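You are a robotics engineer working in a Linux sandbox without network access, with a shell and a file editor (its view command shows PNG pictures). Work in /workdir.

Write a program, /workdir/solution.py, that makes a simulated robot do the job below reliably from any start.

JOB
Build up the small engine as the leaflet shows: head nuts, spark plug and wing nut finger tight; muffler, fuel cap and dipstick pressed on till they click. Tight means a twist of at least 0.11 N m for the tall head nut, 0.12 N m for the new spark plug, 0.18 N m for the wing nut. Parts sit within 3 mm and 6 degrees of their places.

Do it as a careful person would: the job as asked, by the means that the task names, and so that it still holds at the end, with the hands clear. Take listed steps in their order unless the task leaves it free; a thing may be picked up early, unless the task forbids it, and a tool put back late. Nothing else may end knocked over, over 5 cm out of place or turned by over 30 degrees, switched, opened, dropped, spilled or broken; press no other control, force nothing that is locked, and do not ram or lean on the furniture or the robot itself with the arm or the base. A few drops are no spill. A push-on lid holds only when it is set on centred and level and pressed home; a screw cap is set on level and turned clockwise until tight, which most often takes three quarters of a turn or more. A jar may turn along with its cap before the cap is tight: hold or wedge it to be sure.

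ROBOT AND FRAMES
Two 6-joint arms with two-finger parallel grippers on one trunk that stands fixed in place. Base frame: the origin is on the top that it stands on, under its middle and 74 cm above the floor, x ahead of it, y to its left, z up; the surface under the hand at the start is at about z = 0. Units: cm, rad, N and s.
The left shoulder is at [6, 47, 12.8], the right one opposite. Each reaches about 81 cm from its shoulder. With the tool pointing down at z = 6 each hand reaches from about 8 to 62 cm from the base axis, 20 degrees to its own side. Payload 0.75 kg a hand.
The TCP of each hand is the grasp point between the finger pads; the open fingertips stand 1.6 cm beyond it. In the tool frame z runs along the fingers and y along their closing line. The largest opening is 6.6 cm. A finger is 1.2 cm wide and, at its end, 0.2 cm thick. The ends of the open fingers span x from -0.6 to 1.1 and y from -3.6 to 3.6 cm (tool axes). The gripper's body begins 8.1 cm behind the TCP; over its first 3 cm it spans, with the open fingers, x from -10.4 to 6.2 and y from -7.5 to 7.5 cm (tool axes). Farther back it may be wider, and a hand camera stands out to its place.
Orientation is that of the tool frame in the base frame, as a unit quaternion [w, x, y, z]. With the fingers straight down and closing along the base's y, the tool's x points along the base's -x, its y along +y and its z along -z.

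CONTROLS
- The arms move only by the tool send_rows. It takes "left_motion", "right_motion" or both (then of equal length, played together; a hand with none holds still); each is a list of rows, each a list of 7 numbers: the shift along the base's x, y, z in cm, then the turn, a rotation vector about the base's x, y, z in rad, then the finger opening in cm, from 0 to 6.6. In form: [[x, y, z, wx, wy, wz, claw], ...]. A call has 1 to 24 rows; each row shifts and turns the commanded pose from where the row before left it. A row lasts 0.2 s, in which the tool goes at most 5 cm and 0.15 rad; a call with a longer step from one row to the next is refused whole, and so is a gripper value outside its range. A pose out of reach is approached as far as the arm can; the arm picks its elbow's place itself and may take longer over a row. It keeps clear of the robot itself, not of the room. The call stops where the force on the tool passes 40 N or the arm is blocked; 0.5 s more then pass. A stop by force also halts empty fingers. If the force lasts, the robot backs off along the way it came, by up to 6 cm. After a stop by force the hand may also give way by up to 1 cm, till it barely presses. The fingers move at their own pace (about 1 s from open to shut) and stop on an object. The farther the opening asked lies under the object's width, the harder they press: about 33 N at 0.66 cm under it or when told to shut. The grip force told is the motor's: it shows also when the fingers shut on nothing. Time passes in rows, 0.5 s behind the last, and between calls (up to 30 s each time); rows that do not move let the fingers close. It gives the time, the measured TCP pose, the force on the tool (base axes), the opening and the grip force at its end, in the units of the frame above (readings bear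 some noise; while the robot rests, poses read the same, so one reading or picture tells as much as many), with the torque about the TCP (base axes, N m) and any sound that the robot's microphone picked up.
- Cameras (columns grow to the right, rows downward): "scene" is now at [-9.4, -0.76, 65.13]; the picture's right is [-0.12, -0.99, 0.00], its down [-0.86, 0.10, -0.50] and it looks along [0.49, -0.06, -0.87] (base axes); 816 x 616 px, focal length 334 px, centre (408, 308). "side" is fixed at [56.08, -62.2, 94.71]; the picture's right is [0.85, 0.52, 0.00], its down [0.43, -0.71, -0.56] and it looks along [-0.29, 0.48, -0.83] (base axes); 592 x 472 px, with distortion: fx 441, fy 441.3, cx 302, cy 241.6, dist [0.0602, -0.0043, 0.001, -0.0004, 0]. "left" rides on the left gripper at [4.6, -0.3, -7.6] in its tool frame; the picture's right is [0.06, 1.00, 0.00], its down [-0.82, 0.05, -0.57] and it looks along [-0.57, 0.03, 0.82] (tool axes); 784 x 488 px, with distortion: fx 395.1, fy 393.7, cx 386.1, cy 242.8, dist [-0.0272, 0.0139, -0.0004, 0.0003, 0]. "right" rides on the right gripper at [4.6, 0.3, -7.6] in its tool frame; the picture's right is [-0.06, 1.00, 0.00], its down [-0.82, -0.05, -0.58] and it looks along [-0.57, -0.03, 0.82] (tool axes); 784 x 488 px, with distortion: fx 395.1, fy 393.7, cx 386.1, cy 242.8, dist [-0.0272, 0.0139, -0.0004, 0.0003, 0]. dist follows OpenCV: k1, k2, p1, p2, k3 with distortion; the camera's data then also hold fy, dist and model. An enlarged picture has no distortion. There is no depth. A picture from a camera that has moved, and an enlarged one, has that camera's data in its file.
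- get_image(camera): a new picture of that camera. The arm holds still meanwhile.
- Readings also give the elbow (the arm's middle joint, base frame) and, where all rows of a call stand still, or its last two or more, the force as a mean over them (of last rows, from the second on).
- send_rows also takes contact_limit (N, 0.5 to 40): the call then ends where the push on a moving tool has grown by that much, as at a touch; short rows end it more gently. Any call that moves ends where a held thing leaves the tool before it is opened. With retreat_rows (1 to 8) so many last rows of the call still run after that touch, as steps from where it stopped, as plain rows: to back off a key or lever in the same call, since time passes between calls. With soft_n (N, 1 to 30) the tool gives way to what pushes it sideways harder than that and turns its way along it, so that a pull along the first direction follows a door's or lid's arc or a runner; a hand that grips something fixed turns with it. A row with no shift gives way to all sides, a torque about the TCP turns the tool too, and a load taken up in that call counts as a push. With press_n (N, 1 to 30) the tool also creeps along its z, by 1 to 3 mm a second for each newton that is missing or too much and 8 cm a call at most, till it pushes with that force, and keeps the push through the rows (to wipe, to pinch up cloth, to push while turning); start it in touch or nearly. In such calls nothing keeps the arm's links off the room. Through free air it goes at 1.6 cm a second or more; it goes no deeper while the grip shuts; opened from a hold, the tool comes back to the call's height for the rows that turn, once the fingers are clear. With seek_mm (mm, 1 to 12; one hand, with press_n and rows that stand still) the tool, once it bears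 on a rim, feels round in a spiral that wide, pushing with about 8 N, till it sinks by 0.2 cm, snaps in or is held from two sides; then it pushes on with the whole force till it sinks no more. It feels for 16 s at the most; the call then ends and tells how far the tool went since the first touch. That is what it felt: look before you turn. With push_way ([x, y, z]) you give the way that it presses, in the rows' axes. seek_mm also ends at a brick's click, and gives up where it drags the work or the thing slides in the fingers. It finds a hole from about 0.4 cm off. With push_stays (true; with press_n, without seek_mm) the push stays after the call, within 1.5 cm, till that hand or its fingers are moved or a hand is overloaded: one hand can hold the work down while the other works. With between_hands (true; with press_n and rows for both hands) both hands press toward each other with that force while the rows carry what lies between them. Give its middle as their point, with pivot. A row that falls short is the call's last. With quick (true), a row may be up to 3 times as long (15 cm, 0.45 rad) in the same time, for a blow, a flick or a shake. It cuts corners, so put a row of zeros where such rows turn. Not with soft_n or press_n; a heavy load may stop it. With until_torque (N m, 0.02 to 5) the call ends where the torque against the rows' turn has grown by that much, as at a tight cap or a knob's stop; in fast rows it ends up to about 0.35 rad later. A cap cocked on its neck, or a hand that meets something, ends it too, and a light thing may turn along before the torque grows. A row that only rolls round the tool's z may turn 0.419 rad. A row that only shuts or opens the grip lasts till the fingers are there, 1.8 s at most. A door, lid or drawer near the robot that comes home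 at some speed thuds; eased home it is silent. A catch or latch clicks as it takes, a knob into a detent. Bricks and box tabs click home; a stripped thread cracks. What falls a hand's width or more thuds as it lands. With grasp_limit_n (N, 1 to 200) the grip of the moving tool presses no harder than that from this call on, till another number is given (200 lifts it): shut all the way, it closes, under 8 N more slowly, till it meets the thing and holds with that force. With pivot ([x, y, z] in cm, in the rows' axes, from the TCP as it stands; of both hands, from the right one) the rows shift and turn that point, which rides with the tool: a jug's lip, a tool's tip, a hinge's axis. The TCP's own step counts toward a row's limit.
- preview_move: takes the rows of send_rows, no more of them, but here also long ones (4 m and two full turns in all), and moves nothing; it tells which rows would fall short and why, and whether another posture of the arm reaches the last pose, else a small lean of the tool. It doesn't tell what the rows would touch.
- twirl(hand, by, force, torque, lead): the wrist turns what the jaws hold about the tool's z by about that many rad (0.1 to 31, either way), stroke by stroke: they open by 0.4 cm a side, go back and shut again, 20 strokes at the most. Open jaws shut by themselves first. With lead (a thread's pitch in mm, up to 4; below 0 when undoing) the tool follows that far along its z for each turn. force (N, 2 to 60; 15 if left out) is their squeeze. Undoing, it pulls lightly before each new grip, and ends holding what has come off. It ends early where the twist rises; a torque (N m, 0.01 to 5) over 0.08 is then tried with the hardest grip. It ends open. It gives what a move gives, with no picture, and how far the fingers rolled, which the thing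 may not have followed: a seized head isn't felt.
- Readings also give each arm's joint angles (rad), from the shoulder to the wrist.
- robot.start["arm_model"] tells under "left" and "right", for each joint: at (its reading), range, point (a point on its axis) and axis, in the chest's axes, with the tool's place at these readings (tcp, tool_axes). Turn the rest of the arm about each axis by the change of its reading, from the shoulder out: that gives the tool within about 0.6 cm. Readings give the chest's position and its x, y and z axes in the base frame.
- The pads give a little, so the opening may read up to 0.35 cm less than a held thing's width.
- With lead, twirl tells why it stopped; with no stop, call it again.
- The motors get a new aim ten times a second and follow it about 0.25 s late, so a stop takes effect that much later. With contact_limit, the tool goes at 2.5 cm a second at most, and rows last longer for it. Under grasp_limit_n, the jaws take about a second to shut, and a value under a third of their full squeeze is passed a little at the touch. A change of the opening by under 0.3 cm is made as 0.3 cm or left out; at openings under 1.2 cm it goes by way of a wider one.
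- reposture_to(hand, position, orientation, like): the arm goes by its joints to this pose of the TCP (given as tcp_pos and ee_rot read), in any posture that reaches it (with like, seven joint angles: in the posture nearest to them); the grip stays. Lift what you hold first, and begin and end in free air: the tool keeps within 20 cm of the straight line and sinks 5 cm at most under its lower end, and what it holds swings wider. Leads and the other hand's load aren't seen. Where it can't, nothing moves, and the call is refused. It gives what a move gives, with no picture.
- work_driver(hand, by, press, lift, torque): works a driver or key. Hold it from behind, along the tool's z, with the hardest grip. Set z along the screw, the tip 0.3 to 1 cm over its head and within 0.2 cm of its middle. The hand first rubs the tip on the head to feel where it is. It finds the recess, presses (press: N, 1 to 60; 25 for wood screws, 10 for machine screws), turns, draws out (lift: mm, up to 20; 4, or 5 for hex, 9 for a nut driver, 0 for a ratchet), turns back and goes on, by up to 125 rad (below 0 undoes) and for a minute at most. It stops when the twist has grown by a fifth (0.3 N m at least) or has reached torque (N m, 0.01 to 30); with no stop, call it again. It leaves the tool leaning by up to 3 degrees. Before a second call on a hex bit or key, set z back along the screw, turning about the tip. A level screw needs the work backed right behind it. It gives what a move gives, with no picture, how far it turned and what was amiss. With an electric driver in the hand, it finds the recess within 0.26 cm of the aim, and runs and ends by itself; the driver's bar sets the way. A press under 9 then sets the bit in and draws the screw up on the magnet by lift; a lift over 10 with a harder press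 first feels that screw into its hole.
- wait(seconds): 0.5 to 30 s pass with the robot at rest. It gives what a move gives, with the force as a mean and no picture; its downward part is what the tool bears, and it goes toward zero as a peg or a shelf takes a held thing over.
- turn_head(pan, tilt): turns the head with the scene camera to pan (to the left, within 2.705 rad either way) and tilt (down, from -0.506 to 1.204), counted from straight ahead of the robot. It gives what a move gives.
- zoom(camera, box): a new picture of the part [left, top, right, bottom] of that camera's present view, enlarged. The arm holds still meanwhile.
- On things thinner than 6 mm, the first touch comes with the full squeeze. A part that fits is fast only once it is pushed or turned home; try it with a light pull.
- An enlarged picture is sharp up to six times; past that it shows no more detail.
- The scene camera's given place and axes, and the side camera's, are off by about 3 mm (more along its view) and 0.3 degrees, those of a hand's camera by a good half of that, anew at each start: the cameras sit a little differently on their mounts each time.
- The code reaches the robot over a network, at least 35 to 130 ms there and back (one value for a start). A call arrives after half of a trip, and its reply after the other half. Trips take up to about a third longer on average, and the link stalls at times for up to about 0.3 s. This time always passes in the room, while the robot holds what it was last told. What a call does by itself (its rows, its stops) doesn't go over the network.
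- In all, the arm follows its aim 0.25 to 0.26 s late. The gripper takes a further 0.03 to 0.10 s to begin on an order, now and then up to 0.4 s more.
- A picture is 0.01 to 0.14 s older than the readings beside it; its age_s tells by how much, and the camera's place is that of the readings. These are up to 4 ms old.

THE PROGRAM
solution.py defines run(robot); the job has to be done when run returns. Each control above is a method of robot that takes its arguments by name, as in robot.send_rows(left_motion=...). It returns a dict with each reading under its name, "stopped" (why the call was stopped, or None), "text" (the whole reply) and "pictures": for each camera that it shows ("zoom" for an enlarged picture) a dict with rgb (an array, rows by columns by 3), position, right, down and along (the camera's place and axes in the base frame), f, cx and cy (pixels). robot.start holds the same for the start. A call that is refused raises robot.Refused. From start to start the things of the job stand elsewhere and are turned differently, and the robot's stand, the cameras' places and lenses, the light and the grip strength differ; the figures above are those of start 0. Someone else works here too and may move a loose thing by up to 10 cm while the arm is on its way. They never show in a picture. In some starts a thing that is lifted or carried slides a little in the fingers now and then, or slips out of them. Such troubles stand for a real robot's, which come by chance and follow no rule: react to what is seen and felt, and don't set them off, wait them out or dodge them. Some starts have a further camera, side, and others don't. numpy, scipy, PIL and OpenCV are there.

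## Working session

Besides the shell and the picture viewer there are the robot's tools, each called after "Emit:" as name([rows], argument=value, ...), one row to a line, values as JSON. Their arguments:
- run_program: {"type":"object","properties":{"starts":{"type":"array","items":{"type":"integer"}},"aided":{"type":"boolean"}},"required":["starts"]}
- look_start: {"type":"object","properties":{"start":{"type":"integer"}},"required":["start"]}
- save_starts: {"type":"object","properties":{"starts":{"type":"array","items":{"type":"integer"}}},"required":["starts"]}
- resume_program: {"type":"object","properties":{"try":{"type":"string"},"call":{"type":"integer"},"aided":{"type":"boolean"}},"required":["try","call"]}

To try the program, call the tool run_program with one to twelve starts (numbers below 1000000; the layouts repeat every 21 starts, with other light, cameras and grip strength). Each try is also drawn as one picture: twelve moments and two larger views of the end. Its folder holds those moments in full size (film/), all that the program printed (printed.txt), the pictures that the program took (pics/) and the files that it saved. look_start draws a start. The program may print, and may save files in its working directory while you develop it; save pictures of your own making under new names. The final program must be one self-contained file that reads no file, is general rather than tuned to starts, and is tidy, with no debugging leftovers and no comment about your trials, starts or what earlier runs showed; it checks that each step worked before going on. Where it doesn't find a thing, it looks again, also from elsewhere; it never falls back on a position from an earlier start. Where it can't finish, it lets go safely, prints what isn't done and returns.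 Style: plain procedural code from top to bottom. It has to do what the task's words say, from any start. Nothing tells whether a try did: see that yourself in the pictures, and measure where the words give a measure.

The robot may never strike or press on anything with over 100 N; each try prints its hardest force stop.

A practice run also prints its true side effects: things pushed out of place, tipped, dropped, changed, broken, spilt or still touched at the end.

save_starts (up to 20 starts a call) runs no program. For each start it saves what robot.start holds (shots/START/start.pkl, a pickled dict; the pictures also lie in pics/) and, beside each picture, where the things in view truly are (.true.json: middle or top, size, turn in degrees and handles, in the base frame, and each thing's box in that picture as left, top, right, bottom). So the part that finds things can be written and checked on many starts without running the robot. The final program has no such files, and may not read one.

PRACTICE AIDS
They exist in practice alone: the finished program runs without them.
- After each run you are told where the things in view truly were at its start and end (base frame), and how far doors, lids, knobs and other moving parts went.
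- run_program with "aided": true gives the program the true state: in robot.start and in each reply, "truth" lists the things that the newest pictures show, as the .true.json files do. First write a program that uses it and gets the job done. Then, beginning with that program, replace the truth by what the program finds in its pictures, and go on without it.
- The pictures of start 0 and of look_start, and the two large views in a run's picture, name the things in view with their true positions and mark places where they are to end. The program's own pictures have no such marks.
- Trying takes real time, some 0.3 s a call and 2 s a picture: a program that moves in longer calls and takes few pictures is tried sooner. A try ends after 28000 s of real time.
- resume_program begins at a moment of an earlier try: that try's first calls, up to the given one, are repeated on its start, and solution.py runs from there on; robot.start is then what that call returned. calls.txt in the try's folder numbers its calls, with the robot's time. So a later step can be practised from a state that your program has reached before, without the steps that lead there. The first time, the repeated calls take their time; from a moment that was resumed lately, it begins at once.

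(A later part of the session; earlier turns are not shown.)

```bash
cd /workdir && ls && wc -l src/* && cat mk.sh mk2.sh build.py
```

```text
__pycache__
an1.py
an2.py
an3.py
an4.py
arm1.py
arm2.py
build.py
cam.py
dev.py
devtruth.py
drift.py
e1.py
e2.py
ed.py
eng.pkl
eng.py
eng2.py
exy.json
exy.py
harness.py
lg
lib.py
ls1.py
m1.py
m_head.py
m_leaf.py
m_plug.py
m_three.py
mk.sh
mk2.sh
montage.py
offline.py
parts1.py
parts2.py
parts3.py
pfit.py
pics
plan_lib.py
rawlog.py
runs
selfB.pkl
sheet.py
shots
solution.py
src
src_025
src_031
src_032
start0
t_18.py
t_b.py
t_blob.py
t_blob2.py
t_blob3.py
t_cal.py
t_cal2.py
t_d.py
t_edge.py
t_eng.py
t_eng2.py
t_hard.py
t_leaf.py
t_look.py
t_nut.py
t_odd.py
t_or.py
t_plan.py
t_prev.py
t_prev2.py
t_prof.py
t_push.py
t_see.py
t_self.py
t_st.py
t_survey.py
t_tr.py
t_v.py
t_w2.py
t_w3.py
t_why.py
t_wing.py
v
   102 src/a_base.py
    61 src/b_arm.py
   150 src/c_solids.py
    60 src/d_robot_shape.py
   241 src/e_vision.py
   189 src/f_things.py
   145 src/g_world.py
   264 src/h_motion.py
   203 src/i_grasps.py
    53 src/j_start.py
   351 src/k_handling.py
   190 src/l_survey.py
   117 src/m_job.py
  2126 total
#!/bin/bash
# mk.sh [until] | mk.sh RUN CALL from [until]
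if [ $# -le 1 ]; then body="begin(Logged(robot)); persist(get_ready) and steps_from(0,${1:-19})"; else body="restore(robot,'/workdir/runs/$1/ck_$2.pkl'); steps_from($3,${4:-19})"; fi
cat > /workdir/solution.py <<F
import sys; sys.path.insert(0,'/workdir')
exec(open('/workdir/dev.py').read())
def job(robot): $body
def run(robot):
    instrument()
    guarded(lambda: job(robot))
F
#!/bin/bash
cat > /workdir/solution.py <<F
import sys; sys.path.insert(0,'/workdir')
exec(open('/workdir/dev.py').read())
W,N=('wing nut',),('head nut',2)
def job(robot): begin(Logged(robot)); persist(get_ready) and some($1)
def run(robot):
    instrument()
    guarded(lambda: job(robot))
F
"""Concatenates src into the self-contained program."""
import glob,re,sys
s=''.join(open(f).read().strip('\n')+'\n\n\n' for f in sorted(glob.glob('/workdir/src/*.py'))).rstrip()+'\n'
s=re.sub(r'\n{4,}','\n\n\n',s)
open(sys.argv[1] if len(sys.argv)>1 else '/workdir/solution.py','w').write(s)
```

```bash
cd /workdir && cat src/a_base.py src/b_arm.py src/c_solids.py src/d_robot_shape.py
```

```text
"""Builds up the small engine as its leaflet shows.

Every thing is described by a few simple solids. Their edges are fitted to the pictures, which tells
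where the engine and the parts are, where the hands truly stand and how a part sits in the fingers.
The same solids serve to choose grasps and paths that touch nothing else. Units: cm, rad, N.
"""
from contextlib import suppress
from functools import lru_cache
from itertools import product
from types import SimpleNamespace

import cv2
import numpy as np
from scipy.ndimage import map_coordinates
from scipy.sparse.csgraph import dijkstra
from scipy.spatial import ConvexHull
from scipy.spatial.transform import Rotation

DEG = np.pi / 180
UP = np.array([0.0, 0.0, 1.0])
norm = np.linalg.norm


# ---------------------------------------------------------------- poses

def turn(vector):
    return cv2.Rodrigues(np.asarray(vector, float))[0]


def turn_vector(rotation):
    return Rotation.from_matrix(rotation).as_rotvec()


def about_x(angle):
    return turn([angle, 0, 0])


def about_y(angle):
    return turn([0, angle, 0])


def about_z(angle):
    return turn([0, 0, angle])


def pose(place=(0, 0, 0), rotation=np.eye(3)):
    result = np.zeros(np.broadcast_shapes(np.shape(place)[:-1], np.shape(rotation)[:-2]) + (4, 4))
    result[..., :3, :3], result[..., :3, 3], result[..., 3, 3] = rotation, place, 1
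    return result


def inverse(frame):
    back = frame[..., :3, :3].swapaxes(-1, -2)
    return pose(-(back @ frame[..., :3, 3:])[..., 0], back)


def place(frame, points):
    """Points given in a frame (or in each of many frames), in the frame's own surroundings."""
    turned_points = np.asarray(points, float) @ frame[..., :3, :3].swapaxes(-1, -2)
    return turned_points + (frame[..., None, :3, 3] if frame.ndim > 2 and np.ndim(points) > 1 else frame[..., :3, 3])


def shifted(frame, shift):
    return pose(frame[..., :3, 3] + shift, frame[..., :3, :3])


def backed(tool, distance):
    return tool @ pose(-UP * distance)


def turned(frame, vector, pivot):
    rotation = turn(vector)
    return pose(pivot + rotation @ (frame[:3, 3] - pivot), rotation @ frame[:3, :3])


def difference(start, end):
    """The shift and the turn that lead from one pose to another."""
    return np.r_[end[:3, 3] - start[:3, 3], turn_vector(end[:3, :3] @ start[:3, :3].T)]


def unit(vectors):
    return vectors / np.maximum(norm(vectors, axis=-1, keepdims=True), 1e-9)


def wrapped(angle, period=2 * np.pi):
    return (angle + period / 2) % period - period / 2


def heading(vector):
    return np.arctan2(vector[1], vector[0])


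def tilt(frame):
    return np.arccos(np.clip(frame[2, 2], -1, 1))


def along(direction, origin=(0, 0, 0)):
    """A frame whose z points along the direction."""
    direction = unit(np.asarray(direction, float))
    return pose(origin, about_z(heading(direction)) @ about_y(np.arccos(direction[2])))




# ---------------------------------------------------------------- the arms' geometry

HANDS = ('left', 'right')
SHOULDER = {'left': np.array([6.0, 47.0, 12.8]), 'right': np.array([6.0, -47.0, 12.8])}
UPPER_ARM, ELBOW_BEND, FOREARM, HAND = np.hypot(30, 5.955), np.arctan2(5.955, 30), 30.0, 19.97

world = SimpleNamespace()  # all that is known of the robot and the room
FIRST_ERROR = {'scene': 4, 'left': 10, 'right': 25}  # where each one's errors begin in world.errors
ERROR_SPREADS = np.r_[1e3, 1e3, 0.1, 1.0,  # the engine's place and turn
                      0.3, 0.3, 0.5, [0.3 * DEG] * 3,  # the scene camera
                      ([0.02, 0.01, 0.012, 0.06, 0.04, 0.05] + [0.7, 0.7, 0.15] + [0.15] * 3 + [0.2 * DEG] * 3) * 2]  # each arm's joints, stand and camera


def joint_errors(hand):
    return world.errors[FIRST_ERROR[hand]:][:6]


def stand_error(hand):
    return world.errors[FIRST_ERROR[hand]:][6:9]


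def other(hand):
    return HANDS[hand == 'left']


def spins(axis, angles):
    """Rotations about the y (1) or z (2) axis for an array of angles."""
    a, b = (axis + 1) % 3, (axis + 2) % 3
    result = np.zeros(np.shape(angles) + (3, 3))
    result[..., axis, axis] = 1
    result[..., a, a] = result[..., b, b] = np.cos(angles)
    result[..., b, a], result[..., a, b] = np.sin(angles), -np.sin(angles)
    return result


def arm_links(hand, joints):
    """The elbow, the wrist and the tool's pose for one or many sets of joint angles."""
    q = np.moveaxis(np.asarray(joints, float), -1, 0)
    waist = spins(2, q[0])
    elbow = SHOULDER[hand] + stand_error(hand) + (waist @ spins(1, q[1] + ELBOW_BEND))[..., 2] * UPPER_ARM
    forearm = waist @ spins(1, q[1] + q[2])
    wrist = elbow + forearm[..., 2] * FOREARM
    rotation = forearm @ spins(2, q[3]) @ spins(1, q[4]) @ spins(2, q[5])
    return elbow, wrist, pose(wrist + rotation[..., 2] * HAND, rotation)


def forward(hand, joints):
    return arm_links(hand, joints)[2]


def backward(hand, tool):
    """The joint angles for one or many poses of the tool; a pose too far off gives a straight elbow."""
    x, y, z = np.moveaxis(tool[..., :3, 3] - tool[..., :3, 2] * HAND - SHOULDER[hand] - stand_error(hand), -1, 0)
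    bend = np.arccos(np.clip((x * x + y * y + z * z - UPPER_ARM ** 2 - FOREARM ** 2) / (2 * UPPER_ARM * FOREARM), -1, 1))
    waist = np.arctan2(y, x)
    lift = np.arctan2(np.hypot(x, y), z) - np.arctan2(FOREARM * np.sin(bend), UPPER_ARM + FOREARM * np.cos(bend))
    rest = (spins(2, waist) @ spins(1, lift + bend)).swapaxes(-1, -2) @ tool[..., :3, :3]
    return np.stack([waist, lift - ELBOW_BEND, bend + ELBOW_BEND, np.arctan2(rest[..., 1, 2], rest[..., 0, 2]),
                     np.arccos(rest[..., 2, 2].clip(-1, 1)), np.arctan2(rest[..., 2, 1], -rest[..., 2, 0])], -1)
# ---------------------------------------------------------------- solids

def lathe(outline, at=(0, 0), axis=UP, hollow=False, edges=True):
    """A turned solid; its outline of (radius, height) runs from the foot outward, up and back."""
    return SimpleNamespace(outline=np.array(outline, float), span=None, frame=along(axis, (*at, 0)[:3]),
                           hollow=hollow, edges=edges)


def rod(radius, low, high, at=(0, 0), **more):
    return lathe([(0, low), (radius, low), (radius, high), (0, high)], at, **more)


def pipe(radius, start, end, **more):
    way = np.subtract(end, start)
    return rod(radius, 0, norm(way), start, axis=way, **more)


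def ring(radius, height, at=(0, 0)):
    """No more than a circular edge."""
    return lathe([(radius, height), (radius + 1e-3, height)], at)


def prism(outline, low, high, frame=np.eye(4), hollow=False, edges=True):
    return SimpleNamespace(outline=np.array(outline, float), span=(low, high), frame=frame,
                           hollow=hollow, edges=edges)


def polygon(radius, corners, centre=(0, 0), phase=0.0):
    angles = phase + np.arange(corners) * 2 * np.pi / corners
    return np.c_[np.cos(angles), np.sin(angles)] * radius + centre


def oblong(x0, x1, y0, y1, radius=0.0):
    corners = [(x1 - radius, y1 - radius), (x0 + radius, y1 - radius),
               (x0 + radius, y0 + radius), (x1 - radius, y0 + radius)]
    arc = np.linspace(0, np.pi / 2, 6 if radius else 1)
    return np.array([(x + radius * np.cos(k * np.pi / 2 + a), y + radius * np.sin(k * np.pi / 2 + a))
                     for k, (x, y) in enumerate(corners) for a in arc])


def outline_distance(outline, u, v, skip_axis):
    """Signed distance of plane points from a closed outline."""
    nearest, inside = np.full(u.shape, 1e6, np.float32), np.zeros(u.shape, bool)
    for (u0, v0), (u1, v1) in zip(outline.tolist(), np.roll(outline, -1, 0).tolist()):
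        du, dv = u1 - u0, v1 - v0
        if dv:
            inside ^= ((v0 > v) != (v1 > v)) & (u < u0 + (v - v0) * du / dv)
        if not (skip_axis and u0 == u1 == 0):
            share = np.clip(((u - u0) * du + (v - v0) * dv) / (du * du + dv * dv + 1e-12), 0, 1)
            nearest = np.minimum(nearest, (u - u0 - share * du) ** 2 + (v - v0 - share * dv) ** 2)
    return np.where(inside, -1, 1) * np.sqrt(nearest)


def solid_distance(solid, points):
    x, y, z = np.moveaxis(place(inverse(solid.frame), points).astype(np.float32), -1, 0)
    if solid.span is None:
        return outline_distance(solid.outline, np.hypot(x, y), z, True)
    side = outline_distance(solid.outline, x, y, False)
    end = np.maximum(solid.span[0] - z, z - solid.span[1])
    return np.minimum(np.maximum(side, end), 0) + np.hypot(np.maximum(side, 0), np.maximum(end, 0))


def solid_box(solid):
    low, high = solid.outline.min(0), solid.outline.max(0)
    spans = [(-high[0], high[0])] * 2 + [(low[1], high[1])] if solid.span is None else \
        [*zip(low, high), solid.span]
    corners = place(solid.frame, list(product(*spans)))
    return corners.min(0), corners.max(0)


def spread(length, pitch, least=1, most=40):
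    count = int(np.clip(round(length / pitch), least, most))
    return (np.arange(count) + 0.5) / count


def solid_edges(solid, pitch):
    """Samples of a solid's creases (point, tangent) and of the lines that may become its contour."""
    creases, flanks = [np.zeros((0, 6))], [np.zeros((0, 16))]
    frame, outline = solid.frame, solid.outline
    ways = np.roll(outline, -1, 0) - outline
    for corner, way, before in zip(outline[len(outline) < 3:], ways, np.roll(ways, 1, 0)):
        sharp = unit(way) @ unit(before) < np.cos(25 * DEG)
        lines = []
        if solid.span is not None:
            lines = [(np.r_[corner, z], np.r_[way, 0]) for z in solid.span]
            lines += [(np.r_[corner, solid.span[0]], UP * np.ptp(solid.span))] * bool(sharp)
        else:
            if sharp and corner[0] > 0:
                angles = 2 * np.pi * spread(2 * np.pi * corner[0], pitch, 12, 48)
                ring = np.c_[np.cos(angles), np.sin(angles), 0 * angles]
                creases.append(np.c_[place(frame, ring * corner[0] + UP * corner[1]),
                                     np.cross(UP, ring) @ frame[:3, :3].T])
            if abs(way[1]) > 0.05 and corner[0] + way[0] / 2 > 0:
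                flanks += [np.r_[frame[:3, 3], frame[:3, :3].T.ravel(), corner + share * way,
                                 way[0] / way[1], side][None]
                           for share in spread(norm(way), pitch) for side in (-1, 1)]
        for start, line in lines:
            points = start + spread(norm(line), pitch)[:, None] * line
            creases.append(np.c_[place(frame, points), np.tile(frame[:3, :3] @ unit(line), (len(points), 1))])
    return np.vstack(creases), np.vstack(flanks)


def contour(flanks, eye):
    """Where the turned flanks are grazed by the view from the eye."""
    origin, axes = flanks[:, :3], flanks[:, 3:12].reshape(-1, 3, 3)
    radius, height, slope, side = flanks[:, 12:].T
    x, y, z = np.einsum('nij,nj->in', axes, eye - origin)
    cosine = (radius + slope * (z - height)) / np.maximum(np.hypot(x, y), 1e-6)
    angle = np.arctan2(y, x) + side * np.arccos(np.clip(cosine, -1, 1))
    outward = axes[:, 0] * np.cos(angle)[:, None] + axes[:, 1] * np.sin(angle)[:, None]
    points = origin + outward * radius[:, None] + axes[:, 2] * height[:, None]
    return np.c_[points, unit(outward * slope[:, None] + axes[:, 2])], np.abs(cosine) < 0.98


def build(solids, pitch, step, margin):
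    """A shape: a grid of signed distances from the solids, and the samples of their edges."""
    boxes = [solid_box(solid) for solid in solids]
    low = np.min([box[0] for box in boxes], 0) - margin
    high = np.max([box[1] for box in boxes], 0) + margin
    grid = np.full(np.ceil((high - low) / step).astype(int) + 1, margin, np.float32)
    for solid, box in zip(solids, boxes):
        if len(solid.outline) < 3:
            continue
        first = np.floor((box[0] - margin - low) / step + 1e-6).astype(int)
        last = np.minimum(np.ceil((box[1] + margin - low) / step).astype(int) + 1, grid.shape)
        for x in range(first[0], last[0], 16):
            block = np.s_[x:min(x + 16, last[0]), first[1]:last[1], first[2]:last[2]]
            distance = solid_distance(solid, np.moveaxis(np.mgrid[block], 0, -1) * step + low)
            grid[block] = np.maximum(grid[block], -distance) if solid.hollow else \
                np.minimum(grid[block], distance)
    samples = [solid_edges(solid, pitch) for solid in solids if solid.edges] or [(np.zeros((0, 6)), np.zeros((0, 16)))]
    grid = np.round(grid.clip(-margin, margin) * 127 / margin).astype(np.int8)
    return SimpleNamespace(grid=grid, low=low, high=high, step=step, margin=margin, solids=solids,
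                           middle=(low + high) / 2, size=norm(high - low - 2 * margin) / 2,
                           creases=np.vstack([s[0] for s in samples]), flanks=np.vstack([s[1] for s in samples]))


def box_corners(shape, frame):
    return place(frame, list(product(*zip(shape.low, shape.high))))


def distance_to(shape, points):
    """Signed distance of points (in the shape's frame) from it, at most the shape's margin."""
    cells = (points.reshape(-1, 3) - shape.low) / shape.step
    result = np.full(len(cells), shape.margin, np.float32)
    near = ((cells >= 0) & (cells <= np.array(shape.grid.shape) - 1)).all(1)
    result[near] = map_coordinates(shape.grid, cells[near].T, np.float32, order=1) * shape.margin / 127
    return result.reshape(points.shape[:-1])


# ---------------------------------------------------------------- the hand's shape (tool frame)

TIP = 1.6
FINGER_SECTIONS = [  # z, x from, x to, inner y, outer y, when shut
    (1.65, -0.55, 0.55, 0.0, 0.2), (-0.2, -1.0, 1.0, 0.05, 0.95), (-3.7, -2.0, 1.95, 0.4, 2.35),
    (-4.6, -2.3, 2.75, 0.45, 2.5), (-5.8, -2.6, 2.75, 0.45, 2.55), (-8.2, -2.0, 2.0, 0.45, 2.55)]
HAND_BLOCKS = [  # rail, motor, camera, bracket
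    list(product((-2.0, 2.0), (-7.5, 7.5), (-8.0, -11.2))),
    list(product((-3.6, 2.9), (-2.4, 2.4), (-9.2, -21.0))),
    [(x, y, z) for x, z in ((5.0, -7.2), (6.2, -8.7), (4.8, -9.7), (2.0, -9.3), (2.0, -8.4)) for y in (-1.3, 1.3)],
    [(x, y, z) for x, z in ((-9.6, -9.9), (-10.6, -12.6), (-6.6, -14.2), (-3.4, -13.4), (-3.4, -11.4))
     for y in (-2.8, 2.8)]]


def hand_pieces(opening):
    """The corners of the convex pieces that the hand is made of."""
    rings = [[(x, y + opening / 2, z) for x in (x0, x1) for y in (y0, y1)] for z, x0, x1, y0, y1 in FINGER_SECTIONS]
    finger = [np.vstack(rings[:2]), np.vstack(rings[1:3]), np.vstack(rings[2:])]
    return [piece * [1, side, 1] for piece in finger for side in (-1, 1)] + [np.array(b) for b in HAND_BLOCKS]


def hull_planes(corners, margin):
    return np.unique(ConvexHull(corners).equations.round(6), axis=0) - [0, 0, 0, margin]




def skin(corners, pitch):
    """Points all over a convex piece."""
    points = [corners]
    for triangle in corners[ConvexHull(corners).simplices]:
        count = int(np.ceil(norm(triangle - np.roll(triangle, 1, 0), axis=1).max() / pitch))
        points.append([(i, j, count - i - j) for i in range(count + 1) for j in range(count + 1 - i)] @ triangle / count)
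    points = np.vstack(points)
    return np.vstack([corners, points[np.unique(np.round(points / pitch), axis=0, return_index=True)[1]]])


@lru_cache(None)
def shut_hand():
    """Balls (x, y, z, radius) that cover the shut hand, and the side to which each moves as it opens."""
    pieces = zip(hand_pieces(0), np.repeat([0.35, 0.6, 1.2, 2.2, 2.2], 2), np.repeat([0, 0, 0.3, 1, 1], 2),
                 [-1, 1] * 3 + [0] * 4)
    return np.vstack([np.c_[points, np.tile([radius, side], (len(points), 1))]
                      for piece, pitch, radius, side in pieces for points in [skin(piece, pitch)]])


def hand_balls(opening):
    balls = shut_hand()
    return balls[:, :4] + np.outer(balls[:, 4], [0, opening / 2, 0, 0])


def link_corners(start, end, half):
    """A box round one of the arm's links."""
    return place(along(end - start, start), list(product((-half, half), (-half, half), (-half, norm(end - start) + half))))


POSTS = [((0, 0), 2.6, 70), ((0, 0), 5.5, 5)] + \
    [(SHOULDER[hand][:2], half, top) for hand in HANDS for half, top in ((10.15, 0.85), (6.6, 17))]  # octagons
POST_CORNERS = [np.array([(*corner, z) for corner in polygon(1.083 * half + 0.3, 8, at, np.pi / 8) for z in (0, top)])
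                for at, half, top in POSTS]
```

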